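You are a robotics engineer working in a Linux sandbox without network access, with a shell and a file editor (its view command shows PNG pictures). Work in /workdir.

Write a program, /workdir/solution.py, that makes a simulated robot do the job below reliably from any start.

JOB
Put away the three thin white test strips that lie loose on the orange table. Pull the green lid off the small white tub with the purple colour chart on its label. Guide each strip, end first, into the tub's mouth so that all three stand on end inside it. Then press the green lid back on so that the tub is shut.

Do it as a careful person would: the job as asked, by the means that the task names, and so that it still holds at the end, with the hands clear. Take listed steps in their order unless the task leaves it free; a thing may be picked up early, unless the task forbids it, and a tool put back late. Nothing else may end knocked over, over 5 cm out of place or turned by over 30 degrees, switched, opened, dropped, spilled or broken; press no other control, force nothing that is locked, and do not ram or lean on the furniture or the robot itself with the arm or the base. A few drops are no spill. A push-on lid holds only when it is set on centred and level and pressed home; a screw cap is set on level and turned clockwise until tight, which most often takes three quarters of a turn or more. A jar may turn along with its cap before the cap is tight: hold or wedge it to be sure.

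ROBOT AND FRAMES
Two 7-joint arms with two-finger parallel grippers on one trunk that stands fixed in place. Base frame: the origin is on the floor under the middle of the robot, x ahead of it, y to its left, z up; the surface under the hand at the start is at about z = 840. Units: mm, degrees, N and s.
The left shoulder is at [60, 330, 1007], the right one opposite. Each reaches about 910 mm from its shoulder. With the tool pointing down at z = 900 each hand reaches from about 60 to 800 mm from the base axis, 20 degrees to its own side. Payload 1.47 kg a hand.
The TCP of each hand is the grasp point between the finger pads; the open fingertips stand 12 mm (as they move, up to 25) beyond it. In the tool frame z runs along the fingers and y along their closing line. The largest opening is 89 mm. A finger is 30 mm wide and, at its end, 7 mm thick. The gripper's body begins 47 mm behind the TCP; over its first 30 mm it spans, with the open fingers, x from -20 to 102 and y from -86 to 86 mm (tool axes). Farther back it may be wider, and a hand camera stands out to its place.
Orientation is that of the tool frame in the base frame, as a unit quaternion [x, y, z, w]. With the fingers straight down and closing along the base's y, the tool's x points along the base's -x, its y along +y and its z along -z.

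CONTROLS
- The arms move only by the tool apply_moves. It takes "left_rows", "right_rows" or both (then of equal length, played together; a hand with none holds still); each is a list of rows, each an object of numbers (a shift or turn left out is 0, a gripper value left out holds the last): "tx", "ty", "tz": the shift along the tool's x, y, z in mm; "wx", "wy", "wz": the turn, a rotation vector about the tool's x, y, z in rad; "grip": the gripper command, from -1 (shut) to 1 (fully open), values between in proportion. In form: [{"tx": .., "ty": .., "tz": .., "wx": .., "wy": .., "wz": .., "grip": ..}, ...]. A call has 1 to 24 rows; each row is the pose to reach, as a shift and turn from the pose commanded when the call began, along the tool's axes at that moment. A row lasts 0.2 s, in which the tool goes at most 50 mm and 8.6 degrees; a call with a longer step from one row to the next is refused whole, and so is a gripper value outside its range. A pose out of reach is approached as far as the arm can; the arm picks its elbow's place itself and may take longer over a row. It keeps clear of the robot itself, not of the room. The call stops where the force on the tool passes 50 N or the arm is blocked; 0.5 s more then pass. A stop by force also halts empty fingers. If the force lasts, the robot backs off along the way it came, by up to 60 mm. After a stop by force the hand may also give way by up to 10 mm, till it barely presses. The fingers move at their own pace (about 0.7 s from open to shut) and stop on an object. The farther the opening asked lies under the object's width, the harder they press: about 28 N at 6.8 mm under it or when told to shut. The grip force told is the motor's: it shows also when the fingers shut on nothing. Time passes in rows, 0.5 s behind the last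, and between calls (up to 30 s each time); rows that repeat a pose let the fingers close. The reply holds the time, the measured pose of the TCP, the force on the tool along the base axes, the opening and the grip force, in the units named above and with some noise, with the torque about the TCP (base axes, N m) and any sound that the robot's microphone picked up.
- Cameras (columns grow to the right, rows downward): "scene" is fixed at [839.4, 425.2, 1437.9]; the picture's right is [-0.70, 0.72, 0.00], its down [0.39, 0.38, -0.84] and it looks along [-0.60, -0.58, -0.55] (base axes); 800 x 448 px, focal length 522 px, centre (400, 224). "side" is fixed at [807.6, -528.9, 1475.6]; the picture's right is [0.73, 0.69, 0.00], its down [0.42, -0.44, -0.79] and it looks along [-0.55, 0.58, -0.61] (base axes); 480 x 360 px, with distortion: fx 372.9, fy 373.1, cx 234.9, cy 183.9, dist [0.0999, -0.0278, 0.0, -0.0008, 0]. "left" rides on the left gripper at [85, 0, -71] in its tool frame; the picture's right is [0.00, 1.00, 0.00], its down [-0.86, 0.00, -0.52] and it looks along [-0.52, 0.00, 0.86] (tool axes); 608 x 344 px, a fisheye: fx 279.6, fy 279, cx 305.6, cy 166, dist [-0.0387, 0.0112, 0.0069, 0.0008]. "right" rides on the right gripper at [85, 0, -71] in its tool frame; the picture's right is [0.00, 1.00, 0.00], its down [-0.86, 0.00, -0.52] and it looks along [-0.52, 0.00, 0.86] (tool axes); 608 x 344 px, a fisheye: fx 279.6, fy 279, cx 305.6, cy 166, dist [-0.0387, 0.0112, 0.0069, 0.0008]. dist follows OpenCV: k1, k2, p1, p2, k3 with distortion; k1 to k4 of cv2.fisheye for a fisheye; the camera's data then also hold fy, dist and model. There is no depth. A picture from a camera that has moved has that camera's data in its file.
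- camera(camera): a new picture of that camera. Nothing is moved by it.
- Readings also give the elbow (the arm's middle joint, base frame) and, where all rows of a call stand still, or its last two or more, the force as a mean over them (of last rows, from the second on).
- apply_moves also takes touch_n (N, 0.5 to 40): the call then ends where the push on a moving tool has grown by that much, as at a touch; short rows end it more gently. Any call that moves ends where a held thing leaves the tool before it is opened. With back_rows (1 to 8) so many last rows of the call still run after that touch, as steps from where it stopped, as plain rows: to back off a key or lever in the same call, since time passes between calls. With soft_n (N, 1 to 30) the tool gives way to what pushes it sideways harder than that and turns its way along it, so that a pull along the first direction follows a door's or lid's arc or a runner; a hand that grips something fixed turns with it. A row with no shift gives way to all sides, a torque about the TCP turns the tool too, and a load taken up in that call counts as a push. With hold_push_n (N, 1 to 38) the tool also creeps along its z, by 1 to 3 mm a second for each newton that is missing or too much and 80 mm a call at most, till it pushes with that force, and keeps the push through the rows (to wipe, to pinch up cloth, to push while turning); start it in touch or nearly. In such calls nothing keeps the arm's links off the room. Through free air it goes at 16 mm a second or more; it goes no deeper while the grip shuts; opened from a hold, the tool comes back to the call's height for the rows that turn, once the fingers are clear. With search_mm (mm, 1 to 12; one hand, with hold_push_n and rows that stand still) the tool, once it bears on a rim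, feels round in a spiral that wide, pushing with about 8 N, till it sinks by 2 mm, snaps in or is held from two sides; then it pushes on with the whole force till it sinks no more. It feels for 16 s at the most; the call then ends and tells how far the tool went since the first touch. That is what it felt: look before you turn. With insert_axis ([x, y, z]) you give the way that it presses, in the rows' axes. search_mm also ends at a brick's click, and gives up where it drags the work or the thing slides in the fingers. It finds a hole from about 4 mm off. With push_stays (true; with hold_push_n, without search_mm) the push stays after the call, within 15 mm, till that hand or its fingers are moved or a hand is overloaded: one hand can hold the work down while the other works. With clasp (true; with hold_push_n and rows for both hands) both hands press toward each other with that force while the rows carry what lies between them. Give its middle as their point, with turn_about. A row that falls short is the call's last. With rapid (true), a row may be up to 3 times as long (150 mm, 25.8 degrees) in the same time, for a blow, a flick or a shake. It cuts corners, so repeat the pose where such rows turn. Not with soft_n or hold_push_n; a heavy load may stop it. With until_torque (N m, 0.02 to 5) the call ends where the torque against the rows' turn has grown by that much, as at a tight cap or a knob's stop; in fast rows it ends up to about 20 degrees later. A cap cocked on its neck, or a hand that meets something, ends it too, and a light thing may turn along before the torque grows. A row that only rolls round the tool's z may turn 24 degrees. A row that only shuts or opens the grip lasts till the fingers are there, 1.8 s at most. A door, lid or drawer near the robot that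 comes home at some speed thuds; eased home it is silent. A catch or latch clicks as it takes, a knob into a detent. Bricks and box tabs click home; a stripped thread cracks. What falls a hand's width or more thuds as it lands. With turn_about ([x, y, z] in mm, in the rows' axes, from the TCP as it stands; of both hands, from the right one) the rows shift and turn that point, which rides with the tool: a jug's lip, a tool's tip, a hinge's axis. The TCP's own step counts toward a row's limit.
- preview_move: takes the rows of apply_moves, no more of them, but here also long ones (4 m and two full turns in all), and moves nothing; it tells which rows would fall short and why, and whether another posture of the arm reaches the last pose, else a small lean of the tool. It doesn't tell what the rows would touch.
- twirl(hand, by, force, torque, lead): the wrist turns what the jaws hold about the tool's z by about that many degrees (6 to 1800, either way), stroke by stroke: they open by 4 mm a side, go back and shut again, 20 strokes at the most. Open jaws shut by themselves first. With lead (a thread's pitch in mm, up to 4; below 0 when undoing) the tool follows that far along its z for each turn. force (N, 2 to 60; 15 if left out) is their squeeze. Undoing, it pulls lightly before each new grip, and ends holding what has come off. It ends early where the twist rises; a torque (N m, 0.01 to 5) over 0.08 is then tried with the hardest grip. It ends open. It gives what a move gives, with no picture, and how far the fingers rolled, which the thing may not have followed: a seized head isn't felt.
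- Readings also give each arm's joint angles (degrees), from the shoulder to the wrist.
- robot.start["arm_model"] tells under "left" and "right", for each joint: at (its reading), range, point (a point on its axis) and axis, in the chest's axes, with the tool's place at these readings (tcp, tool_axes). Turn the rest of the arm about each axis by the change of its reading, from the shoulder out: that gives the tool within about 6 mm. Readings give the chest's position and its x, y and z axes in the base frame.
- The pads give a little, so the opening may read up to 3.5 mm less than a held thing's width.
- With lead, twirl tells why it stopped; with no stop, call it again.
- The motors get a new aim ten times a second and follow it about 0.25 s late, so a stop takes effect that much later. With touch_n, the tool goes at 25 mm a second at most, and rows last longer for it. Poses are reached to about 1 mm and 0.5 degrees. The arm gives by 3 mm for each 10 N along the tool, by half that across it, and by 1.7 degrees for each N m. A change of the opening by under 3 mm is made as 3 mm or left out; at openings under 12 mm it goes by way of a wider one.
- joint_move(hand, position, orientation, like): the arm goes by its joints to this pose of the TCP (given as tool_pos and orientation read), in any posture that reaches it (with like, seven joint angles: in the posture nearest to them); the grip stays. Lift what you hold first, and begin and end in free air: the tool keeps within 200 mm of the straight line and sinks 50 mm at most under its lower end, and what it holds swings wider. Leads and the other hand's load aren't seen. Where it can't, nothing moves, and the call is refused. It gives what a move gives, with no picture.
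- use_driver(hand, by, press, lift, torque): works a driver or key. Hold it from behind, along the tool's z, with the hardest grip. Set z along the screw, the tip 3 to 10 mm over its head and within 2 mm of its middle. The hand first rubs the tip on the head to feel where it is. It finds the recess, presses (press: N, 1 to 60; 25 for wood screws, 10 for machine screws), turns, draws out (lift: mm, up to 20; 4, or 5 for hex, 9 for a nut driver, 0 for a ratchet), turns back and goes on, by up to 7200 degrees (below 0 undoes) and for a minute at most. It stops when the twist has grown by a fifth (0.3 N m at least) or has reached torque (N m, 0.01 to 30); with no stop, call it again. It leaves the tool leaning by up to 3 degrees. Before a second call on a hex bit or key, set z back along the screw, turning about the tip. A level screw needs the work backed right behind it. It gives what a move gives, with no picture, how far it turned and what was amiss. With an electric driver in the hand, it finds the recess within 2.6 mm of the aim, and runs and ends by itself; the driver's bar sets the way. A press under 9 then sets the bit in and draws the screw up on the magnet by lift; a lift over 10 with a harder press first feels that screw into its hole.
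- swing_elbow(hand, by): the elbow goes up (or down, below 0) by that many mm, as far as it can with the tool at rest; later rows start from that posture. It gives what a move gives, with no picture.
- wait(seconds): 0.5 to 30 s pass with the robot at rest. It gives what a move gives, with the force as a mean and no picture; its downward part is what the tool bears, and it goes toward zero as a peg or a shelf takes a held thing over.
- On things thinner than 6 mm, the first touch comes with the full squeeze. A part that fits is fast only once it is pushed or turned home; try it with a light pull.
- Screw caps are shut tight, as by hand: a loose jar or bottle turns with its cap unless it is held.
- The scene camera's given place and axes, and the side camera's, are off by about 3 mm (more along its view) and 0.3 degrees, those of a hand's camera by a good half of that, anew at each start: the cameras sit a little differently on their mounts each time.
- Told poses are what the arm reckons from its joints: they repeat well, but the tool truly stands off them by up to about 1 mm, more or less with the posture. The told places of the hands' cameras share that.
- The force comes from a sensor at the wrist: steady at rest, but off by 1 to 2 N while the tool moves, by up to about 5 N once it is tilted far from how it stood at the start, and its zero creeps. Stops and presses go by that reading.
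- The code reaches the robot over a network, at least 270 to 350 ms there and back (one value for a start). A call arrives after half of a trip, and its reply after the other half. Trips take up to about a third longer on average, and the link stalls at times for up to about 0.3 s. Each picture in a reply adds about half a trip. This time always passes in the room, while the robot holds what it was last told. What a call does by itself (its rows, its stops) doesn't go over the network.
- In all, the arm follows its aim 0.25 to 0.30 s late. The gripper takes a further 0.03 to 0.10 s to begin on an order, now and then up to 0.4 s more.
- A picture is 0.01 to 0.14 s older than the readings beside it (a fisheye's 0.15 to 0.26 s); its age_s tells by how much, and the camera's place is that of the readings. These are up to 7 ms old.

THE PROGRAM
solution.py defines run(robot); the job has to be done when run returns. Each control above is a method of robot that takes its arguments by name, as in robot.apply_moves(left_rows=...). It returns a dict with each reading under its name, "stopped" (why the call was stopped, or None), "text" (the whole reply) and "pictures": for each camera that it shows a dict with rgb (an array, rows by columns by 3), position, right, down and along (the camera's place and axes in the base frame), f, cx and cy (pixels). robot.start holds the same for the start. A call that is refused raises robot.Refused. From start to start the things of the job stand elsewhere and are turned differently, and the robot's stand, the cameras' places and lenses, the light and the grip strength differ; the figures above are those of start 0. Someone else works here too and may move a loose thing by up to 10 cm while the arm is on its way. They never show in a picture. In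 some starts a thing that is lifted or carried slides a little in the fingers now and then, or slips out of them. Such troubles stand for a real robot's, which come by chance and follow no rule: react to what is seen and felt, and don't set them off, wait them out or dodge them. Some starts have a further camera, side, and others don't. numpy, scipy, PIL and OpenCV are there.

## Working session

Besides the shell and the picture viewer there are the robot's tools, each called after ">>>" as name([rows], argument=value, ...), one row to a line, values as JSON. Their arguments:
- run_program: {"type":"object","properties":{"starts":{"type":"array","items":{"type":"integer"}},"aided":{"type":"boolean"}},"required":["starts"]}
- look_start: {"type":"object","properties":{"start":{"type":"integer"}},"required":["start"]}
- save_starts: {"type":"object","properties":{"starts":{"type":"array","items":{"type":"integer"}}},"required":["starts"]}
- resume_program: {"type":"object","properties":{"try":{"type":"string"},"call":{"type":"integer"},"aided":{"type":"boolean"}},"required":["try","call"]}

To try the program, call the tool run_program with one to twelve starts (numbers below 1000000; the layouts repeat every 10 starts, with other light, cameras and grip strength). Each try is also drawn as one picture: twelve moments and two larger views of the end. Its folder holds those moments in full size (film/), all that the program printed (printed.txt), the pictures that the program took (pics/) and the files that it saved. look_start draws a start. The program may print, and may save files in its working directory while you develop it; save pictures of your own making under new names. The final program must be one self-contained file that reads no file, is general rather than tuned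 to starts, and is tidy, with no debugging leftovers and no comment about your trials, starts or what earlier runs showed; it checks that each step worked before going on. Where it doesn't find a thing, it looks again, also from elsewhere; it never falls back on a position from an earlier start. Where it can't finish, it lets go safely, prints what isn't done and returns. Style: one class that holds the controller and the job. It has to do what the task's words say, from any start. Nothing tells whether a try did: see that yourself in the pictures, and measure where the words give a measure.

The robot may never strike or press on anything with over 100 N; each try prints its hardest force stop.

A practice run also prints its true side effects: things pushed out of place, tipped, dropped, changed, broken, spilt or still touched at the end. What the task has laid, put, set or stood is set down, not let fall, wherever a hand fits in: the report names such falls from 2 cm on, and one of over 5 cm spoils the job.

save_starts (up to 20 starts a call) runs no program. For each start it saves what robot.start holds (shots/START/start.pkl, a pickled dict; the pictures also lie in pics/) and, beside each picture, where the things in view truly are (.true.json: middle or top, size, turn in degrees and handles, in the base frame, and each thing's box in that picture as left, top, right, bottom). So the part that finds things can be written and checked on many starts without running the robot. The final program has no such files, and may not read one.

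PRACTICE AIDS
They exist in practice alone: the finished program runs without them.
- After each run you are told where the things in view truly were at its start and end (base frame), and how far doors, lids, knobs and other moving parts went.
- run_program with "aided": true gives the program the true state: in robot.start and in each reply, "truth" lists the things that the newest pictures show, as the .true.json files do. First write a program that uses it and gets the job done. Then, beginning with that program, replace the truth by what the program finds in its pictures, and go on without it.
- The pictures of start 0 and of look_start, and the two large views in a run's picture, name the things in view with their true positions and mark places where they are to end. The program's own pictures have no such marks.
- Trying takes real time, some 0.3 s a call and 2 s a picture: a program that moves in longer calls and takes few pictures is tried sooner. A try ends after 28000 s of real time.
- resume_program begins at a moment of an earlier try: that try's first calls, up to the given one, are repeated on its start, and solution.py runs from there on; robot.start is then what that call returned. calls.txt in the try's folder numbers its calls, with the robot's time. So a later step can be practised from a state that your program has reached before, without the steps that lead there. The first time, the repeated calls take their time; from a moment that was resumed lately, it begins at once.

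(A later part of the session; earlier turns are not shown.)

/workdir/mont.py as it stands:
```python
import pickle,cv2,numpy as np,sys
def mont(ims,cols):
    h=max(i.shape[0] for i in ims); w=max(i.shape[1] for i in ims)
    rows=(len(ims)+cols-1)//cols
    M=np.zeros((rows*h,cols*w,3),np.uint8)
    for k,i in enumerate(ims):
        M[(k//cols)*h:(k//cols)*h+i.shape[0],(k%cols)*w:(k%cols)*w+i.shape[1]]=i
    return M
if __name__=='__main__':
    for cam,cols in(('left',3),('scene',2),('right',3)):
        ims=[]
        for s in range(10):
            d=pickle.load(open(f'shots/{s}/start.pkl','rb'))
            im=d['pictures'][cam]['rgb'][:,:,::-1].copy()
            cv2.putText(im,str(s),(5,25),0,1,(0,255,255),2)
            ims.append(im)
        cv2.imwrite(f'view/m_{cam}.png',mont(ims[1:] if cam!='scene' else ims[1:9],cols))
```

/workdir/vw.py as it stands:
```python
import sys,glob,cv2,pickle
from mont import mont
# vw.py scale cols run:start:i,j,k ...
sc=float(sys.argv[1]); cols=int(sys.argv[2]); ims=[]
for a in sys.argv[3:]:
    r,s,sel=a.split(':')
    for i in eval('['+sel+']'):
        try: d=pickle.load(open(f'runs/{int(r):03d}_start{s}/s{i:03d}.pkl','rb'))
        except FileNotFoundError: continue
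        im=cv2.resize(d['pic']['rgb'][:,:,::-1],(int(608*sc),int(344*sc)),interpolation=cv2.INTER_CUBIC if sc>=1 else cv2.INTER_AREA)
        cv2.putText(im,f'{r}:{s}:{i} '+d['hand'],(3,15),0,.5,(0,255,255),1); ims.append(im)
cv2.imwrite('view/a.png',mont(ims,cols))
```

>>> run_program(starts=[18,20,21,22,23,24,25,26,27,28,29,38], aided=true)

```text
start 18: the program ran to its end; ended at 411 s after 193 calls; force stops 0; side effects: none; picture: runs/026_start18/film.png
truly, at the start (base frame, mm): chlorine strip tub middle [613.0, 315.0, 884.0], turned 126.0 degrees; chlorine test strip middle [514.0, 223.0, 842.0], turned -10.0 degrees; chlorine test strip middle [534.0, -17.0, 842.0], turned 170.0 degrees; chlorine test strip middle [554.0, -127.0, 842.0], turned -10.0 degrees; chlorine strip tub lid middle [613.0, 315.0, 924.0], turned 126.0 degrees; sample cell middle [700.0, 70.0, 872.0], turned -90.0 degrees; sample cell middle [712.0, 32.0, 872.0], turned -90.0 degrees; lab beaker middle [710.0, -110.0, 887.0], turned -90.0 degrees
truly, at the end (base frame, mm): chlorine strip tub middle [611.0, 310.0, 884.0], turned 129.0 degrees; chlorine strip tub lid middle [611.0, 310.0, 924.0], turned 126.0 degrees; biofilm spray trigger middle [710.0, -423.0, 1065.0], turned to -0.0 degrees (shut 0.0, open 20.0)
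truly, parts that move: biofilm spray trigger turns from 0 (shut) to 20 (open) degrees: -0 at the start, -0 to -0 on the way, -0 at the end; power key slides from 0 (shut) to 2 (open) mm: -0 at the start, -0 to -0 on the way, -0 at the end; zero key slides from 0 (shut) to 2 (open) mm: -0 at the start, -0 to -0 on the way, -0 at the end; read key slides from 0 (shut) to 2 (open) mm: -0 at the start, -0 to -0 on the way, -0 at the end; meter hood turns from 0 (shut) to 105 (open) degrees: -0 at the start, -0 to -0 on the way, -0 at the end
Setback: something slipped from the right hand.
Setback: no strip lies where one was seen.
Done: the strips stand in the tub and it is shut.

start 20: the program ran to its end; ended at 686 s after 308 calls; force stops 0; side effects: none; picture: runs/026_start20/film.png
truly, at the start (base frame, mm): chlorine strip tub middle [432.0, 51.0, 884.0], turned -18.0 degrees; chlorine test strip middle [464.0, 123.0, 842.0], turned -10.0 degrees; chlorine test strip middle [484.0, -117.0, 842.0], turned 170.0 degrees; chlorine test strip middle [504.0, -227.0, 842.0], turned -10.0 degrees; chlorine strip tub lid middle [432.0, 51.0, 924.0], turned -18.0 degrees; lab beaker middle [660.0, -210.0, 887.0], turned -90.0 degrees; sample cell middle [650.0, -30.0, 872.0], turned -90.0 degrees; sample cell middle [662.0, -68.0, 872.0], turned -90.0 degrees; sample cell middle [674.0, -106.0, 872.0], turned -90.0 degrees; scrubbing brush middle [650.0, 283.0, 882.0], turned -86.0 degrees
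truly, at the end (base frame, mm): chlorine strip tub middle [433.0, 51.0, 884.0], turned -18.0 degrees; chlorine test strip middle [432.0, 49.0, 879.0], turned -22.0 degrees; biofilm spray trigger middle [660.0, -523.0, 1065.0], turned to -0.0 degrees (shut 0.0, open 20.0); chlorine strip tub lid middle [433.0, 51.0, 924.0], turned -23.0 degrees
truly, parts that move: biofilm spray trigger turns from 0 (shut) to 20 (open) degrees: -0 at the start, -0 to -0 on the way, -0 at the end; power key slides from 0 (shut) to 2 (open) mm: -0 at the start, -0 to -0 on the way, -0 at the end; zero key slides from 0 (shut) to 2 (open) mm: -0 at the start, -0 to -0 on the way, -0 at the end; read key slides from 0 (shut) to 2 (open) mm: -0 at the start, -0 to -0 on the way, -0 at the end; meter hood turns from 0 (shut) to 105 (open) degrees: -0 at the start, -0 to -0 on the way, -0 at the end
Setback: the tub is not where it was.
Setback: the tub is not where it was.
Setback: no strip lies where one was seen.
Setback: the lid did not go home.
Done: the strips stand in the tub and it is shut.

start 21: the program ran to its end; ended at 352 s after 167 calls; force stops 0; side effects: none; picture: runs/026_start21/film.png
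truly, at the start (base frame, mm): chlorine strip tub middle [377.0, 143.0, 884.0], turned 14.0 degrees; chlorine test strip middle [464.0, 173.0, 842.0], turned -10.0 degrees; chlorine test strip middle [484.0, -67.0, 842.0], turned 170.0 degrees; chlorine test strip middle [504.0, -177.0, 842.0], turned -10.0 degrees; chlorine strip tub lid middle [377.0, 143.0, 924.0], turned 14.0 degrees; scrubbing brush middle [650.0, 333.0, 882.0], turned -86.0 degrees; grout brush middle [664.0, 148.0, 848.0], turned -90.0 degrees
truly, at the end (base frame, mm): chlorine strip tub middle [377.0, 142.0, 884.0], turned 15.0 degrees; chlorine test strip middle [379.0, 146.0, 879.0], turned -37.0 degrees; chlorine test strip middle [382.0, 144.0, 879.0], turned 45.0 degrees; chlorine test strip middle [377.0, 147.0, 879.0], turned 65.0 degrees; chlorine strip tub lid middle [377.0, 142.0, 924.0], turned 14.0 degrees; biofilm spray trigger middle [660.0, -473.0, 1065.0], turned to -0.0 degrees (shut 0.0, open 20.0); biofilm spray middle [660.0, -510.0, 975.0], turned -90.0 degrees
truly, parts that move: biofilm spray trigger turns from 0 (shut) to 20 (open) degrees: -0 at the start, -0 to -0 on the way, -0 at the end; power key slides from 0 (shut) to 2 (open) mm: -0 at the start, -0 to -0 on the way, -0 at the end; zero key slides from 0 (shut) to 2 (open) mm: -0 at the start, -0 to -0 on the way, -0 at the end; read key slides from 0 (shut) to 2 (open) mm: -0 at the start, -0 to -0 on the way, -0 at the end; meter hood turns from 0 (shut) to 105 (open) degrees: -0 at the start, -0 to -0 on the way, -0 at the end
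Done: the strips stand in the tub and it is shut.

start 22: the program ran to its end; ended at 467 s after 207 calls; force stops 0; side effects: none; picture: runs/026_start22/film.png
truly, at the start (base frame, mm): chlorine strip tub middle [562.0, 255.0, 884.0], turned 66.0 degrees; chlorine test strip middle [464.0, 223.0, 842.0], turned -10.0 degrees; chlorine test strip middle [484.0, -17.0, 842.0], turned 170.0 degrees; chlorine test strip middle [504.0, -127.0, 842.0], turned -10.0 degrees; chlorine strip tub lid middle [562.0, 255.0, 924.0], turned 66.0 degrees; scrubbing brush middle [650.0, 383.0, 882.0], turned -86.0 degrees; lab beaker middle [660.0, -110.0, 887.0], turned -90.0 degrees; grout brush middle [664.0, 198.0, 848.0], turned -90.0 degrees; sample cell middle [674.0, -6.0, 872.0], turned -90.0 degrees; sample cell middle [662.0, 32.0, 872.0], turned -90.0 degrees; sample cell middle [650.0, 70.0, 872.0], turned -90.0 degrees
truly, at the end (base frame, mm): chlorine strip tub middle [562.0, 255.0, 884.0], turned 67.0 degrees; chlorine test strip middle [563.0, 258.0, 878.0], turned 63.0 degrees; chlorine test strip middle [562.0, 258.0, 878.0], turned 81.0 degrees; biofilm spray trigger middle [660.0, -423.0, 1065.0], turned to -0.0 degrees (shut 0.0, open 20.0); chlorine strip tub lid middle [562.0, 255.0, 924.0], turned 22.0 degrees; biofilm spray middle [660.0, -460.0, 975.0], turned -90.0 degrees
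truly, parts that move: biofilm spray trigger turns from 0 (shut) to 20 (open) degrees: -0 at the start, -0 to -0 on the way, -0 at the end; power key slides from 0 (shut) to 2 (open) mm: -0 at the start, -0 to -0 on the way, -0 at the end; zero key slides from 0 (shut) to 2 (open) mm: -0 at the start, -0 to -0 on the way, -0 at the end; read key slides from 0 (shut) to 2 (open) mm: -0 at the start, -0 to -0 on the way, -0 at the end; meter hood turns from 0 (shut) to 105 (open) degrees: -0 at the start, -0 to -0 on the way, -0 at the end
Setback: something slipped from the left hand.
Setback: something slipped from the right hand.
Done: the strips stand in the tub and it is shut.

start 23: the program ran to its end; ended at 460 s after 209 calls; force stops 0; side effects: none; picture: runs/026_start23/film.png
truly, at the start (base frame, mm): chlorine strip tub middle [423.0, 147.0, 884.0], turned -121.0 degrees; chlorine test strip middle [414.0, 223.0, 842.0], turned -10.0 degrees; chlorine test strip middle [434.0, -17.0, 842.0], turned 170.0 degrees; chlorine test strip middle [454.0, -127.0, 842.0], turned -10.0 degrees; chlorine strip tub lid middle [423.0, 147.0, 924.0], turned -121.0 degrees; lab beaker middle [610.0, -110.0, 887.0], turned -90.0 degrees; sample cell middle [624.0, -6.0, 872.0], turned -90.0 degrees; sample cell middle [612.0, 32.0, 872.0], turned -90.0 degrees; sample cell middle [600.0, 70.0, 872.0], turned -90.0 degrees; biofilm spray trigger middle [610.0, -423.0, 1065.0], turned to -0.0 degrees (shut 0.0, open 20.0); power key middle [610.0, -282.0, 878.0], slid to -0.0 (shut 0.0, open 2.0); zero key middle [610.0, -310.0, 878.0], slid to -0.0 (shut 0.0, open 2.0)
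truly, at the end (base frame, mm): chlorine strip tub middle [424.0, 147.0, 884.0], turned -121.0 degrees; chlorine test strip middle [425.0, 145.0, 878.0], turned 134.0 degrees; chlorine test strip middle [427.0, 142.0, 879.0], turned 104.0 degrees; chlorine test strip middle [428.0, 149.0, 879.0], turned 95.0 degrees; biofilm spray trigger middle [610.0, -423.0, 1065.0], turned to -0.0 degrees (shut 0.0, open 20.0); chlorine strip tub lid middle [424.0, 147.0, 924.0], turned -119.0 degrees; biofilm spray middle [610.0, -460.0, 975.0], turned -90.0 degrees; scrubbing brush middle [600.0, 383.0, 882.0], turned -86.0 degrees; read key middle [610.0, -338.0, 878.0], slid to -0.0 (shut 0.0, open 2.0); zero key middle [610.0, -310.0, 878.0], slid to -0.0 (shut 0.0, open 2.0); power key middle [610.0, -282.0, 878.0], slid to -0.0 (shut 0.0, open 2.0)
truly, parts that move: biofilm spray trigger turns from 0 (shut) to 20 (open) degrees: -0 at the start, -0 to -0 on the way, -0 at the end; power key slides from 0 (shut) to 2 (open) mm: -0 at the start, -0 to -0 on the way, -0 at the end; zero key slides from 0 (shut) to 2 (open) mm: -0 at the start, -0 to -0 on the way, -0 at the end; read key slides from 0 (shut) to 2 (open) mm: -0 at the start, -0 to -0 on the way, -0 at the end; meter hood turns from 0 (shut) to 105 (open) degrees: -0 at the start, -0 to -0 on the way, -0 at the end
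Setback: no strip lies where one was seen.
Done: the strips stand in the tub and it is shut.

start 24: the program ran to its end; ended at 361 s after 166 calls; force stops 0; side effects: none; picture: runs/026_start24/film.png
truly, at the start (base frame, mm): chlorine strip tub middle [457.0, 150.0, 884.0], turned 166.0 degrees; chlorine test strip middle [464.0, 223.0, 842.0], turned -10.0 degrees; chlorine test strip middle [484.0, -17.0, 842.0], turned 170.0 degrees; chlorine test strip middle [504.0, -127.0, 842.0], turned -10.0 degrees; chlorine strip tub lid middle [457.0, 150.0, 924.0], turned 166.0 degrees; lab beaker middle [660.0, -110.0, 887.0], turned -90.0 degrees
truly, at the end (base frame, mm): chlorine strip tub middle [453.0, 146.0, 884.0], turned 171.0 degrees; chlorine test strip middle [455.0, 143.0, 878.0], turned 138.0 degrees; biofilm spray trigger middle [660.0, -423.0, 1065.0], turned to -0.0 degrees (shut 0.0, open 20.0); chlorine strip tub lid middle [454.0, 146.0, 924.0], turned 167.0 degrees; biofilm spray middle [660.0, -460.0, 975.0], turned -90.0 degrees
truly, parts that move: biofilm spray trigger turns from 0 (shut) to 20 (open) degrees: -0 at the start, -0 to -0 on the way, -0 at the end; power key slides from 0 (shut) to 2 (open) mm: -0 at the start, -0 to -0 on the way, -0 at the end; zero key slides from 0 (shut) to 2 (open) mm: -0 at the start, -0 to -0 on the way, -0 at the end; read key slides from 0 (shut) to 2 (open) mm: -0 at the start, -0 to -0 on the way, -0 at the end; meter hood turns from 0 (shut) to 105 (open) degrees: -0 at the start, -0 to -0 on the way, -0 at the end
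Done: the strips stand in the tub and it is shut.

start 25: the program ran to its end; ended at 547 s after 232 calls; force stops 0; side effects: none; picture: runs/026_start25/film.png
truly, at the start (base frame, mm): chlorine strip tub middle [360.0, 186.0, 884.0], turned -45.0 degrees; chlorine test strip middle [464.0, 123.0, 842.0], turned -10.0 degrees; chlorine test strip middle [484.0, -117.0, 842.0], turned 170.0 degrees; chlorine test strip middle [504.0, -227.0, 842.0], turned -10.0 degrees; chlorine strip tub lid middle [360.0, 186.0, 924.0], turned -45.0 degrees; lab beaker middle [660.0, -210.0, 887.0], turned -90.0 degrees; sample cell middle [650.0, -30.0, 872.0], turned -90.0 degrees; sample cell middle [662.0, -68.0, 872.0], turned -90.0 degrees
truly, at the end (base frame, mm): chlorine strip tub middle [360.0, 185.0, 884.0], turned -45.0 degrees; chlorine test strip middle [359.0, 187.0, 878.0], turned -88.0 degrees; chlorine strip tub lid middle [360.0, 185.0, 924.0], turned -49.0 degrees; biofilm spray trigger middle [660.0, -523.0, 1065.0], turned to -0.0 degrees (shut 0.0, open 20.0)
truly, parts that move: biofilm spray trigger turns from 0 (shut) to 20 (open) degrees: -0 at the start, -0 to -0 on the way, -0 at the end; power key slides from 0 (shut) to 2 (open) mm: -0 at the start, -0 to -0 on the way, -0 at the end; zero key slides from 0 (shut) to 2 (open) mm: -0 at the start, -0 to -0 on the way, -0 at the end; read key slides from 0 (shut) to 2 (open) mm: -0 at the start, -0 to -0 on the way, -0 at the end; meter hood turns from 0 (shut) to 105 (open) degrees: -0 at the start, -0 to -0 on the way, -0 at the end
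Setback: no strip lies where one was seen.
Setback: the fingers shut on nothing.
Setback: the tub is not where it was.
Done: the strips stand in the tub and it is shut.

start 26: the program ran to its end; ended at 354 s after 166 calls; force stops 0; side effects: none; picture: runs/026_start26/film.png
truly, at the start (base frame, mm): chlorine strip tub middle [386.0, 123.0, 884.0], turned -117.0 degrees; chlorine test strip middle [464.0, 223.0, 842.0], turned -10.0 degrees; chlorine test strip middle [484.0, -17.0, 842.0], turned 170.0 degrees; chlorine test strip middle [504.0, -127.0, 842.0], turned -10.0 degrees; chlorine strip tub lid middle [386.0, 123.0, 924.0], turned -117.0 degrees; lab beaker middle [660.0, -110.0, 887.0], turned -90.0 degrees; sample cell middle [674.0, -6.0, 872.0], turned -90.0 degrees; sample cell middle [662.0, 32.0, 872.0], turned -90.0 degrees; sample cell middle [650.0, 70.0, 872.0], turned -90.0 degrees; biofilm spray trigger middle [660.0, -423.0, 1065.0], turned to -0.0 degrees (shut 0.0, open 20.0)
truly, at the end (base frame, mm): chlorine strip tub middle [385.0, 122.0, 884.0], turned -116.0 degrees; chlorine test strip middle [387.0, 120.0, 878.0], turned -33.0 degrees; biofilm spray trigger middle [660.0, -423.0, 1065.0], turned to -0.0 degrees (shut 0.0, open 20.0); chlorine strip tub lid middle [385.0, 122.0, 924.0], turned -117.0 degrees; biofilm spray middle [660.0, -460.0, 975.0], turned -90.0 degrees
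truly, parts that move: biofilm spray trigger turns from 0 (shut) to 20 (open) degrees: -0 at the start, -0 to -0 on the way, -0 at the end; power key slides from 0 (shut) to 2 (open) mm: -0 at the start, -0 to -0 on the way, -0 at the end; zero key slides from 0 (shut) to 2 (open) mm: -0 at the start, -0 to -0 on the way, -0 at the end; read key slides from 0 (shut) to 2 (open) mm: -0 at the start, -0 to -0 on the way, -0 at the end; meter hood turns from 0 (shut) to 105 (open) degrees: -0 at the start, -0 to -0 on the way, -0 at the end
Done: the strips stand in the tub and it is shut.

start 27: the program ran to its end; ended at 718 s after 309 calls; force stops 0; side effects: none; picture: runs/026_start27/film.png
truly, at the start (base frame, mm): chlorine strip tub middle [568.0, 258.0, 884.0], turned -9.0 degrees; chlorine test strip middle [464.0, 173.0, 842.0], turned -10.0 degrees; chlorine test strip middle [484.0, -67.0, 842.0], turned 170.0 degrees; chlorine test strip middle [504.0, -177.0, 842.0], turned -10.0 degrees; lab beaker middle [660.0, -160.0, 887.0], turned -90.0 degrees; chlorine strip tub lid middle [568.0, 258.0, 924.0], turned -9.0 degrees; sample cell middle [662.0, -18.0, 872.0], turned -90.0 degrees; sample cell middle [650.0, 20.0, 872.0], turned -90.0 degrees; sample cell middle [674.0, -56.0, 872.0], turned -90.0 degrees; power key middle [660.0, -332.0, 878.0], slid to -0.0 (shut 0.0, open 2.0)
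truly, at the end (base frame, mm): chlorine strip tub middle [569.0, 259.0, 884.0], turned -9.0 degrees; chlorine test strip middle [569.0, 248.0, 881.0], turned 52.0 degrees; chlorine test strip middle [576.0, 259.0, 879.0], turned -144.0 degrees; chlorine test strip middle [572.0, 268.0, 881.0], turned -24.0 degrees; biofilm spray trigger middle [660.0, -473.0, 1065.0], turned to -0.0 degrees (shut 0.0, open 20.0); chlorine strip tub lid middle [569.0, 259.0, 924.0], turned -53.0 degrees; biofilm spray middle [660.0, -510.0, 975.0], turned -90.0 degrees
truly, parts that move: power key slides from 0 (shut) to 2 (open) mm: -0 at the start, -0 to -0 on the way, -0 at the end; biofilm spray trigger turns from 0 (shut) to 20 (open) degrees: -0 at the start, -0 to -0 on the way, -0 at the end; zero key slides from 0 (shut) to 2 (open) mm: -0 at the start, -0 to -0 on the way, -0 at the end; read key slides from 0 (shut) to 2 (open) mm: -0 at the start, -0 to -0 on the way, -0 at the end; meter hood turns from 0 (shut) to 105 (open) degrees: -0 at the start, -0 to -0 on the way, -0 at the end
Setback: found no way to park.
Setback: no strip lies where one was seen.
Setback: the strip did not follow the fingers.
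Setback: the fingers caught on the table.
Done: the strips stand in the tub and it is shut.

start 28: the program ran to its end; ended at 421 s after 192 calls; force stops 0; side effects: none; picture: runs/026_start28/film.png
truly, at the start (base frame, mm): chlorine strip tub middle [613.0, 315.0, 884.0], turned 126.0 degrees; chlorine test strip middle [514.0, 223.0, 842.0], turned -10.0 degrees; chlorine test strip middle [534.0, -17.0, 842.0], turned 170.0 degrees; chlorine test strip middle [554.0, -127.0, 842.0], turned -10.0 degrees; chlorine strip tub lid middle [613.0, 315.0, 924.0], turned 126.0 degrees
truly, at the end (base frame, mm): chlorine strip tub middle [613.0, 317.0, 884.0], turned 127.0 degrees; chlorine test strip middle [618.0, 317.0, 879.0], turned 22.0 degrees; chlorine test strip middle [609.0, 312.0, 879.0], turned -141.0 degrees; chlorine test strip middle [602.0, 322.0, 881.0], turned 97.0 degrees; chlorine strip tub lid middle [613.0, 317.0, 924.0], turned 129.0 degrees; biofilm spray trigger middle [710.0, -423.0, 1065.0], turned to -0.0 degrees (shut 0.0, open 20.0)
truly, parts that move: biofilm spray trigger turns from 0 (shut) to 20 (open) degrees: -0 at the start, -0 to -0 on the way, -0 at the end; power key slides from 0 (shut) to 2 (open) mm: -0 at the start, -0 to -0 on the way, -0 at the end; zero key slides from 0 (shut) to 2 (open) mm: -0 at the start, -0 to -0 on the way, -0 at the end; read key slides from 0 (shut) to 2 (open) mm: -0 at the start, -0 to -0 on the way, -0 at the end; meter hood turns from 0 (shut) to 105 (open) degrees: -0 at the start, -0 to -0 on the way, -0 at the end
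Setback: something slipped from the left hand.
Setback: something slipped from the left hand.
Setback: no strip lies where one was seen.
Done: the strips stand in the tub and it is shut.

start 29: the program ran to its end; ended at 360 s after 166 calls; force stops 0; side effects: none; picture: runs/026_start29/film.png
truly, at the start (base frame, mm): chlorine strip tub middle [495.0, 91.0, 884.0], turned 80.0 degrees; chlorine test strip middle [414.0, 173.0, 842.0], turned -10.0 degrees; chlorine test strip middle [434.0, -67.0, 842.0], turned 170.0 degrees; chlorine test strip middle [454.0, -177.0, 842.0], turned -10.0 degrees; chlorine strip tub lid middle [495.0, 91.0, 924.0], turned 80.0 degrees; lab beaker middle [610.0, -160.0, 887.0], turned -90.0 degrees; grout brush middle [614.0, 148.0, 848.0], turned -90.0 degrees; sample cell middle [624.0, -56.0, 872.0], turned -90.0 degrees; scrubbing brush middle [600.0, 333.0, 882.0], turned -86.0 degrees; sample cell middle [612.0, -18.0, 872.0], turned -90.0 degrees; sample cell middle [600.0, 20.0, 872.0], turned -90.0 degrees; power key middle [610.0, -332.0, 878.0], slid to -0.0 (shut 0.0, open 2.0); biofilm spray trigger middle [610.0, -473.0, 1065.0], turned to -0.0 degrees (shut 0.0, open 20.0); zero key middle [610.0, -360.0, 878.0], slid to -0.0 (shut 0.0, open 2.0)
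truly, at the end (base frame, mm): chlorine strip tub middle [496.0, 91.0, 884.0], turned 81.0 degrees; chlorine test strip middle [508.0, 95.0, 881.0], turned -56.0 degrees; chlorine test strip middle [496.0, 99.0, 880.0], turned 7.0 degrees; chlorine test strip middle [497.0, 91.0, 878.0], turned -24.0 degrees; biofilm spray trigger middle [610.0, -473.0, 1065.0], turned to -0.0 degrees (shut 0.0, open 20.0); biofilm spray middle [610.0, -510.0, 975.0], turned -90.0 degrees; scrubbing brush middle [600.0, 333.0, 882.0], turned -86.0 degrees; chlorine strip tub lid middle [496.0, 91.0, 924.0], turned 80.0 degrees; zero key middle [610.0, -360.0, 878.0], slid to -0.0 (shut 0.0, open 2.0); read key middle [610.0, -388.0, 878.0], slid to -0.0 (shut 0.0, open 2.0); power key middle [610.0, -332.0, 878.0], slid to -0.0 (shut 0.0, open 2.0)
truly, parts that move: power key slides from 0 (shut) to 2 (open) mm: -0 at the start, -0 to -0 on the way, -0 at the end; biofilm spray trigger turns from 0 (shut) to 20 (open) degrees: -0 at the start, -0 to -0 on the way, -0 at the end; zero key slides from 0 (shut) to 2 (open) mm: -0 at the start, -0 to -0 on the way, -0 at the end; read key slides from 0 (shut) to 2 (open) mm: -0 at the start, -0 to -0 on the way, -0 at the end; meter hood turns from 0 (shut) to 105 (open) degrees: -0 at the start, -0 to -0 on the way, -0 at the end
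Done: the strips stand in the tub and it is shut.

start 38: the program ran to its end; ended at 381 s after 173 calls; force stops 0; side effects: none; picture: runs/026_start38/film.png
truly, at the start (base frame, mm): chlorine strip tub middle [613.0, 315.0, 884.0], turned 126.0 degrees; chlorine test strip middle [514.0, 223.0, 842.0], turned -10.0 degrees; chlorine test strip middle [534.0, -17.0, 842.0], turned 170.0 degrees; chlorine test strip middle [554.0, -127.0, 842.0], turned -10.0 degrees; chlorine strip tub lid middle [613.0, 315.0, 924.0], turned 126.0 degrees; lab beaker middle [710.0, -110.0, 887.0], turned -90.0 degrees
truly, at the end (base frame, mm): chlorine strip tub middle [614.0, 316.0, 884.0], turned 125.0 degrees; chlorine test strip middle [615.0, 315.0, 878.0], turned 4.0 degrees; chlorine test strip middle [616.0, 324.0, 879.0], turned 63.0 degrees; chlorine test strip middle [613.0, 318.0, 878.0], turned -96.0 degrees; chlorine strip tub lid middle [614.0, 316.0, 924.0], turned 126.0 degrees; biofilm spray trigger middle [710.0, -423.0, 1065.0], turned to -0.0 degrees (shut 0.0, open 20.0)
truly, parts that move: biofilm spray trigger turns from 0 (shut) to 20 (open) degrees: -0 at the start, -0 to -0 on the way, -0 at the end; power key slides from 0 (shut) to 2 (open) mm: -0 at the start, -0 to -0 on the way, -0 at the end; zero key slides from 0 (shut) to 2 (open) mm: -0 at the start, -0 to -0 on the way, -0 at the end; read key slides from 0 (shut) to 2 (open) mm: -0 at the start, -0 to -0 on the way, -0 at the end; meter hood turns from 0 (shut) to 105 (open) degrees: -0 at the start, -0 to -0 on the way, -0 at the end
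Setback: no strip lies where one was seen.
Done: the strips stand in the tub and it is shut.
```

```bash
cd /workdir && cat sb; for s in 20 25; do echo == $s; grep -v "begin park\|    strip \[" runs/026_start$s/log.txt | grep -B9 -A1 SETBACK | cut -c1-200; done
```

```text
#!/bin/bash
# sb RUN: context of setbacks
for d in runs/$(printf %03d $1)_start*; do if grep -q SETBACK $d/log.txt; then echo "== $d"; grep -vE "begin park|pic [0-9]+ (left|right)$|lid\?|mouth\?|   strip \[" $d/log.txt | sed -e "s/the commanded pose is now the measured one//; s/'stopped': 'stopped in//" | grep -B${2:-2} -A1 SETBACK | grep -v '^--' | cut -c1-170; fi; done
== 20
11    lid? 91.0 [432.7   50.65 931.  ] 0.75
11 survey [432.7   50.65 931.  ] True None 3 0
20 begin get a view left 0.07 {'bearing': 170, 'elevation': 73} [ 66.  21.  -2. 101. -51.  43.  89.]
22   pic 4 left
34 begin hold the tub right 3.93 {'azimuth': 90} [  17.   17.    5.  135.  104.   70. -153.]
34   pic 5 right
34    lid? 91.0 [431.05  51.8  931.  ] 0.7
36   pic 6 right
36    lid? 91.0 [431.05  52.1  931.  ] 0.54
36 SETBACK the tub is not where it was
46   pic 7 left
--
52 begin get a view left 0.07 {'bearing': 170, 'elevation': 73} [ 66.  21.  -2. 101. -51.  43.  89.]
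54   pic 9 left
64 begin hold the tub right 4.23 {'azimuth': 0} [  75.   18.   -5.  134. -103.   71.  153.]
64   pic 10 right
64    lid? 91.0 [431.55  52.45 931.  ] 0.71
66   pic 11 right
66    lid? 91.0 [426.9   53.65 931.  ] 0.7
68   pic 12 right
68    lid? 91.0 [432.5   51.85 931.  ] 0.56
68 SETBACK the tub is not where it was
77   pic 13 left
--
290   pic 34 right
290    lid? 91.0 [370.95  58.65 931.  ] 0.39
290    mouth? 12 [431.75  51.1  928.  ] 0.94
290    lid? 13.0 [398.35 -43.85 853.  ] 0.64
290 survey [431.75  51.1  928.  ] False [398.35 -43.85 853.  ] 1 2
297 begin get a view left 0.06 {'bearing': -10, 'elevation': 73} [49. 22. -0. 86. -5. 66. 41.]
299   pic 35 left
309 begin take a strip right 2.43 {'azimuth': 0} [ 39.   7.  28. 135. -98.  64. 138.]
312   pic 36 right ['strip', [559, -110, 840], 80]
312 SETBACK no strip lies where one was seen
319   pic 37 left
--
490   pic 56 right ['b lid', [432, 51, 957], 0]
490 lid held [  0.15  -1.   -13.15] 0.71
496 lowered [ 0.1   0.25 -1.45] [0.7 0.  1.3]
499    reply right {'stopped': 'stopped in row 4 (right hand): it sank and bears again, or is held from two sides; the commanded pose is now the measured one', 'the right tool went since the first tou
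499 searched [  0.5   -0.05 -10.35] [-0.1 -0.4  1.6]
509 pressed 25 [ 1.35  1.95 -0.1 ] [-4.7 -5.2 24. ]        
515 pressed 38 [ 1.35  1.65 -0.1 ] [-4.9 -5.4 24.4]          
520 lid height [0.05 0.25 1.2 ] [0.2 0.2 1.4]
521   pic 57 left ['p tub', [433, 51, 884], 0] ['strip', [436, 47, 878], 165] ['b lid', [433, 51, 926], 0]
521 SETBACK the lid did not go home
530 set down left [435.6  63.2 893.7]
== 25
89   pic 11 right
89    lid? 91.0 [428.15 326.05 931.  ] 0.37
89    mouth? 12 [359.65 186.4  928.  ] 0.94
89    lid? 13.0 [459.85 286.5  853.  ] 0.73
89 survey [359.65 186.4  928.  ] False [459.85 286.5  853.  ] 3 0
96 begin get a view left 0.07 {'bearing': 170, 'elevation': 73} [ 66.  21.  -2. 101. -51.  43.  88.]
98   pic 12 left
107 begin take a strip right 3.28 {'azimuth': 0} [ 43.  32.  46. 111. -97.  89. 132.]
110   pic 13 right ['strip', [439, -220, 840], 80]
110 SETBACK no strip lies where one was seen
117   pic 14 left
--
175    rest [-5.31 -2.57  0.  ] -0.03
182 table at [ 352.  -201.6  865.8]
184 dragged [ 349.6 -204.5  865.5] [2.5 1.1 6.2] None
188   pic 20 left ['strip', [342, -210, 840], 81]
188    edge? [ 330.85 -219.75  840.  ] [-2.5  0. ] 0.9
188    rest [-1.54 -0.99  0.  ] 0.25
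199 begin take a strip left 5.77 {'azimuth': 30} [ 71. -18.  -1. 160. -72.  82. 143.]
200    reply left {'left hand out of reach, approached as far as the arm can': 'row 4 (row 4: the arm would meet the other arm; short by 23.0 mm and 0.0 degrees)'} [ 276.  -206.7  995.8] [-0.2, -0.4, 
204   pic 21 left
206 SETBACK the fingers shut on nothing
216   pic 22 left
--
447    lid? 91.0 [420.3  317.75 931.  ] 0.35
447    mouth? 12 [359.6 185.6 928. ] 0.97
447    lid? 13.0 [459.65 286.35 853.  ] 0.74
447 survey [359.6 185.6 928. ] False [459.65 286.35 853.  ] 0 3
457 begin hold the tub right 3.43 {'azimuth': 120} [  33.   34.    4.  109.   87.   77. -142.]
457   pic 43 right
457    mouth? 20 [358.1  187.25 928.  ] 0.74
460   pic 44 right
460    mouth? 20 [359.25 186.6  928.  ] 0.51
460 SETBACK the tub is not where it was
470   pic 45 left
```

```bash
cd /workdir && grep -B6 -A3 "no way to park" runs/026_start27/log.txt | cut -c1-330; grep -v "begin park\|lid?\|mouth?\|edge?\|table at" runs/026_start27/log.txt | sed -n '/begin slide/,/caught on/p' | cut -c1-260
```

```text
126    held? -4.4 -4.8 0.05 62.0 [-76.82   0.    22.46]
133   pic 15 right ['strip', [569, 263, 898], 20]
133    foot 0.01 0.5
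138    reply left {'heard': 'thud'} [ 565.   270.8 1029.2] [-0.3, 0.3, 0.2]
145 begin park left 0.0 {} [-27. -35.  -0. 110.  20. 103.  98.]
148 swing refused right [ 340.03 -370.11 1210.  ] it found no way there; nothing moved
148 SETBACK found no way to park
152 begin park right 0.06 {} [-27. -35.   0. 110.  20. 103.  98.]
152   pic 16 left ['strip', [569, 255, 881], 22]
152   pic 17 right
211 begin slide a strip right 7.48 {} [ 75.  23. -18.  91.   7.  67.  11.]
211    slide {'centre': array([531.18, 140.97, 840.  ]), 'azimuth': np.float64(238.66590550142058), 'flat': np.True_} {'centre': array([340.64, 181.  , 840.  ]), 'azimuth': np.float64(135.12732374488738), 'flat': True, 'edge': array([331.08, 190.53, 840.  ])} 
213   pic 23 right
213    strip [530.89 140.8  842.5 ] 58.63 1.39 74.0 5.5 0.03 2
228 dragged [416.  166.4 865.9] [3.5 0.  5.8] None
232   pic 24 right ['strip', [428, 162, 840], 100]
232    strip [427.78 163.85 842.5 ] 5.61 1.35 74.0 5.25 0.02 2
243 dragged [387.8 168.2 865.9] [2.9 1.  5.2] None
247   pic 25 right ['strip', [397, 161, 840], 100]
247    strip [398.35 162.64 842.5 ] 170.27 1.29 74.5 5.25 0.04 2
258 dragged [387.3 163.4 866. ] [3.6 0.8 6.5] None
262   pic 26 right ['strip', [385, 161, 840], 100]
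262    strip [385.83 162.5  842.5 ] 164.09 1.31 73.5 5.25 0.04 2
272 dragged [385.4 160.6 865.9] [2.  0.  5.9] None
276   pic 27 right ['strip', [383, 160, 840], 100]
276    strip [384.16 161.53 842.5 ] 162.87 1.31 74.0 5.25 0.04 2
286 dragged [384.5 159.7 866. ] [2.5 0.8 5.5] None
289   pic 28 right ['strip', [381, 160, 840], 100]
289    strip [381.77 161.49 842.5 ] 161.39 1.31 74.0 5.25 0.03 2
300 dragged [384.4 158.2 866. ] [2.2 0.5 5.4] None
303   pic 29 right ['strip', [379, 159, 840], 100]
303    strip [380.06 160.69 842.5 ] 160.91 1.32 74.0 5.25 0.03 2
314 dragged [383.1 157.3 865.9] [2.5 0.8 5.2] None
317   pic 30 right ['strip', [378, 159, 840], 100]
317    strip [378.72 160.56 842.5 ] 159.64 1.33 74.0 5.25 0.02 2
327 dragged [383.4 157.  866. ] [2.  0.7 5.4] None
330   pic 31 right ['strip', [377, 159, 840], 100]
330    strip [377.82 160.53 842.5 ] 158.73 1.32 74.0 5.25 0.03 2
340 dragged [382.5 155.9 865.9] [ 0.1 -0.6  5.2] None
342 SETBACK the strip did not follow the fingers
349   pic 32 left ['strip', [377, 160, 840], 100]
349   pic 33 right
349    strip [379.11 160.23 842.5 ] 157.56 1.13 76.0 7.25 0.1 2
349    strip [ 506.45 -175.29  842.5 ] 79.66 0.42 81.0 6.0 0.26 2
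349 survey [571.2 257.2 928. ] False [505.5 427.  853. ] 2 1
356 begin get a view right 0.08 {'bearing': 68, 'elevation': 73} [ 56.  15.   0.  97.   2.  61. -12.]
357   pic 34 right
357    strip [377.51 161.   842.5 ] 157.84 1.33 74.0 5.25 0.03 2
373 begin slide a strip right 4.4 {} [62. 17. -3. 99.  1. 64. 13.]
373    slide {'centre': array([377.22, 160.3 , 840.  ]), 'azimuth': np.float64(157.84401487879015), 'flat': np.True_} {'centre': array([340.71, 150.67, 840.  ]), 'azimuth': np.float64(135.12732374488738), 'flat': True, 'edge': array([331.14, 160.2 , 840.  ])} 
375   pic 35 right
375    strip [377.79 161.42 842.5 ] 157.85 1.33 74.0 5.25 0.01 2
385 dragged [384.4 156.1 865.8] [1.4 0.  6. ] None
388   pic 36 right
388    strip [378.01 160.4  842.5 ] 156.14 1.32 74.0 5.25 0.04 2
398 dragged [384.  156.4 866.1] [0.8 1.1 5.8] None
401   pic 37 right ['strip', [376, 159, 840], 100]
401    strip [377.04 160.66 842.5 ] 155.56 1.33 74.0 5.25 0.03 2
412 dragged [383.4 156.3 866.1] [0.8 0.8 6.5] None
415   pic 38 right ['strip', [375, 157, 840], 100]
415    strip [376.27 158.45 842.5 ] 153.73 1.33 74.0 5.25 0.03 2
415    rest [-34.61  -6.99   0.  ] -18.61
426 dragged [349.4 146.9 865.9] [3.2 0.5 6.8] None
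429   pic 39 right ['strip', [344, 148, 840], 100]
429    strip [344.31 149.81 842.5 ] 139.62 1.27 73.5 5.25 0.05 1
429    rest [-3.71  2.08  0.  ] -4.49
437 dragged [350.  144.1 866.3] [ 0.2 -0.2  0.2] stopped in row 4 (right hand): the force on the tool changed by as much as was asked; the commanded pose now lies on the row's line, as far along as the tool got
438 SETBACK the fingers caught on the table
472 begin slide a strip right 4.06 {} [61. 24. -0. 89.  0. 67. 16.]
472    slide {'centre': array([344.53, 148.54, 840.  ]), 'azimuth': np.float64(139.20210108742322), 'flat': np.True_} {'centre': array([340.63, 188.98, 840.  ]), 'azimuth': np.float64(135.12732374488738), 'flat': True, 'edge': array([331.06, 198.51, 840.  ])} 
474   pic 43 right
474    strip [344.55 150.58 842.5 ] 139.48 1.28 74.0 5.75 0.06 1
474    rest [-4.52 39.64  0.  ] -4.35
484 dragged [346.  182.9 866. ] [ 0.  -2.3  5.8] None
487   pic 44 right ['strip', [344, 182, 840], 100]
487    strip [344.65 183.62 842.5 ] 135.07 1.32 73.5 5.75 0.05 1
487    rest [-4.    6.59  0.  ] 0.06
496 dragged [347.6 183.4 866. ] [ 1.6 -1.7  6.1] None
500   pic 45 right ['strip', [343, 186, 840], 100]
500    strip [342.79 187.4  842.5 ] 135.02 1.3 73.0 5.25 0.04 1
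500    rest [-2.67  2.79  0.  ] 0.11
509 dragged [347.5 182.8 865.9] [ 1.7 -2.4  5.8] None
512   pic 46 right ['strip', [342, 188, 840], 100]
512    strip [341.43 189.46 842.5 ] 134.76 1.3 73.0 5.25 0.07 1
512    rest [-1.32  0.71  0.  ] 0.37
523 begin take a strip right 3.26 {'azimuth': 30} [  50.   38.    2.   87. -126.   26.  135.]
529   pic 47 right
541 begin get a view left 1.5 {'bearing': 100, 'elevation': 45} [ -35.   20.   -0.  104.   59.   98. -130.]
543   pic 48 left ['strip', [582, 262, 981], 20]
543    held? -0.3 -0.7 0.93 65.0 [-80.     0.    22.14]
549   pic 49 left ['strip', [566, 257, 897], 20]
549    foot 0.01 0.5
561    reply right {'heard': 'thud'} [ 559.6  254.2 1029.3] [0.3, 0.6, 0.1]
569   pic 50 left ['strip', [569, 250, 881], 3] ['strip', [575, 260, 879], 32]
569   pic 51 right
569    strip [ 506.54 -174.09  842.5 ] 80.46 0.36 73.5 5.75 0.33 2
569 survey [571.4  256.65 928.  ] False [505.5 427.  853. ] 1 2
576 begin get a view right 0.08 {'bearing': -10, 'elevation': 73} [ 21.  -6.  -0. 122.  -5.  58.  33.]
577   pic 52 right
577    strip [ 503.56 -177.32  842.5 ] 81.0 0.69 74.0 3.25 0.08 2
585 begin take a strip right 4.2 {'azimuth': 0} [ 53.  49.  16.  73. -97.  64. 115.]
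588   pic 53 right
588    strip [ 505.19 -174.3   842.5 ] 80.58 0.78 76.0 1.75 0.06 2
608 begin get a view left 2.68 {'bearing': 100, 'elevation': 45} [ -35.   20.   -0.  104.   59.   98. -130.]
609   pic 54 left ['strip', [586, 255, 982], 20]
609    held? -1.2 0.7 0.83 63.5 [-78.49   0.    24.53]
616   pic 55 left ['strip', [568, 259, 897], 20]
616    foot 0.01 0.5
628    reply right {'heard': 'thud'} [ 557.2  259.  1029. ] [0.0, 0.1, 0.1]
635   pic 56 left ['strip', [569, 250, 881], 4] ['strip', [576, 260, 879], 31] ['strip', [571, 268, 881], 22]
635   pic 57 right
635 survey [571.1 256.8 928. ] False [505.35 426.65 853.  ] 0 3
644 begin hold the tub right 5.31 {'azimuth': 30} [  53.   43.    1.   91. -142.   40.  153.]
644   pic 58 right
646   pic 59 right
649   pic 60 right
653 holding [568.4 261.1 928. ] 41.1 [0.1 0.4 0. ]
655 begin reach the lid left 1.07 {'azimuth': 30} [ -2.  10.  10. 109.  -2.  61.  40.]
655   pic 61 left ['strip', [570, 250, 881], 5]
658   pic 62 left
663 lid gripped 47.3 [-0.1 -0.1  0.5]
666   pic 63 left ['strip', [570, 249, 881], 5] ['strip', [576, 259, 879], 31] ['strip', [571, 268, 881], 21] ['b lid', [568, 260, 957], 0]
666   pic 64 right ['strip', [570, 249, 881], 4] ['b lid', [567, 261, 957], 0]
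666 lid held [ -1.15  -0.65 -13.5 ] 0.77
672 lowered [ 0.75 -0.25 -1.4 ] [-0.3  0.   0.7]
682    reply left {'stopped': 'stopped in row 4 (left hand): it sank and bears again, or is held from two sides; the commanded pose is now the measured one', 'the left tool went since the first touch': [-1.3, -3.2, -8.7]} [569.1 258.1 944.2] [-0.3, 0.7, 1.2]
682 searched [ -0.45  -3.65 -10.3 ] [-0.3  0.7  1.2]
693    reply left {'heard': 'snap'} [569.7 261.  955.9] [-1.5, 0.5, 3.7]
693 pressed 25 [ 1.3 -0.1 -0.1] [-1.5  0.5  3.7]        snap
698 lid height [0.4 0.  0. ] [-0.2  0.5  0.9]
699   pic 65 right ['p tub', [569, 259, 884], 0] ['strip', [569, 248, 881], 4] ['strip', [572, 268, 881], 21] ['b lid', [569, 259, 924], 0]
707 set down right [558.8 253.9 894.6]
717   pic 66 left ['strip', [569, 248, 881], 3]
717   pic 67 right
717 survey [569.9 257.6 931. ] True None 0 3
```

```bash
cd /workdir && python3 vw.py 0.9 3 26:20:5,6,12,55,56,57 26:25:21,44 26:27:14; grep -v "begin park\|    strip \[" runs/026_start20/log.txt | sed -n '/did not go home/,$p' | cut -c1-220 | grep -v "lid?\|mouth?" ; grep -A12 "^199 begin take" runs/026_start25/log.txt | cut -c1-250
```

```text
521 SETBACK the lid did not go home
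530 set down left [435.6  63.2 893.7]
541   pic 58 left ['strip', [436, 47, 878], 164] ['b lid', [433, 51, 925], 0]
541   pic 59 right
541 survey [432.7   51.35 931.  ] True None 0 3
550 begin hold the tub right 3.45 {'azimuth': 105} [  13.   25.    7.  123.   86.   77. -147.]
550   pic 60 right
552   pic 61 right
555   pic 62 right
558 holding [432.05  52.   931.  ] 41.5 [0.3 0.1 0.6]
561 begin reach the lid left 0.15 {'azimuth': 105} [ 37.   1.  -0. 121.  -0.  57. 142.]
562   pic 63 left ['strip', [437, 47, 878], 164] ['strip', [433, 49, 879], 22]
567 lid gripped 47.2 [0.2 0.3 0.2]
572 pulled 47.2 [0.4 0.4 0. ] [0.4 0.  0.5]
572   pic 64 right ['b lid', [432, 52, 959], 0]
580 set down left [444.3 191.6 863.3]
588 set down right [435.5  39.8 893.9]
600   pic 65 left ['strip', [437, 48, 878], 164] ['b lid', [444, 193, 846], 0]
600   pic 66 right
600 survey [433.05  47.7  928.  ] False [442.2  192.85 853.  ] 0 3
609 begin hold the tub right 3.5 {'azimuth': 105} [  12.   25.    6.  123.   86.   78. -148.]
609   pic 67 right
612   pic 68 right
614   pic 69 right
617 holding [431.75  52.   928.  ] 41.5 [0.2 0.2 0.7]
620 begin reach the lid left 0.53 {'azimuth': 105} [ 27.   1.  10. 120.  -0.  59. 142.]
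620   pic 70 left ['strip', [436, 48, 878], 164]
622   pic 71 left
627 lid gripped 47.2 [0.3 0.1 0.3]
630   pic 72 left
630   pic 73 right ['strip', [438, 51, 881], 13] ['b lid', [432, 52, 957], 0]
630 lid held [  0.5   -3.   -15.65] 0.53
636 lowered [-0.15  0.6  -3.45] [0.3 0.3 0.8]
644    reply left {'stopped': 'stopped in row 4 (left hand): it sank and bears again, or is held from two sides; the commanded pose is now the measured one', 'the left tool went since the first touch': [-0.8, 0.6, -5.2]}
644 searched [-0.55  0.5  -8.85] [ 0.8 -0.2  0.8]
655 pressed 25 [ 1.75 -1.    1.6 ] [-1.2  1.1  3.9]        
661    reply left {'heard': 'snap'} [433.8  49.8 955.5] [-7.4, 5.7, 28.0]
661 pressed 38 [ 2.05 -2.2  -0.5 ] [-7.4  5.7 28. ]          snap
665 lid height [ 0.35 -1.1   0.6 ] [0.3 0.1 1.1]
666   pic 74 right ['strip', [432, 49, 879], 21] ['b lid', [433, 51, 924], 0]
674 set down right [435.4  39.4 894.1]
685   pic 75 left
685   pic 76 right
685 survey [432.9   52.15 931.  ] True None 0 3
199 begin take a strip left 5.77 {'azimuth': 30} [ 71. -18.  -1. 160. -72.  82. 143.]
200    reply left {'left hand out of reach, approached as far as the arm can': 'row 4 (row 4: the arm would meet the other arm; short by 23.0 mm and 0.0 degrees)'} [ 276.  -206.7  995.8] [-0.2, -0.4, -0.4]
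204   pic 21 left
206 SETBACK the fingers shut on nothing
214 begin park left 0.0 {} [-27. -35.   0. 110.  20. 103.  98.]
216   pic 22 left
216   pic 23 right
216    lid? 91.0 [419.8 317.9 931. ] 0.36
216    mouth? 12 [359.3  185.55 928.  ] 1.0
216    lid? 13.0 [459.8 286.3 853. ] 0.73
216    strip [ 343.44 -213.36  842.5 ] 44.74 1.07 74.0 5.75 0.17 1
216    strip [463.66 121.92 842.5 ] 80.95 0.42 79.0 6.5 0.23 2
216    strip [ 485.64 -119.34  842.5 ] 81.05 0.42 75.0 5.25 0.26 2
```

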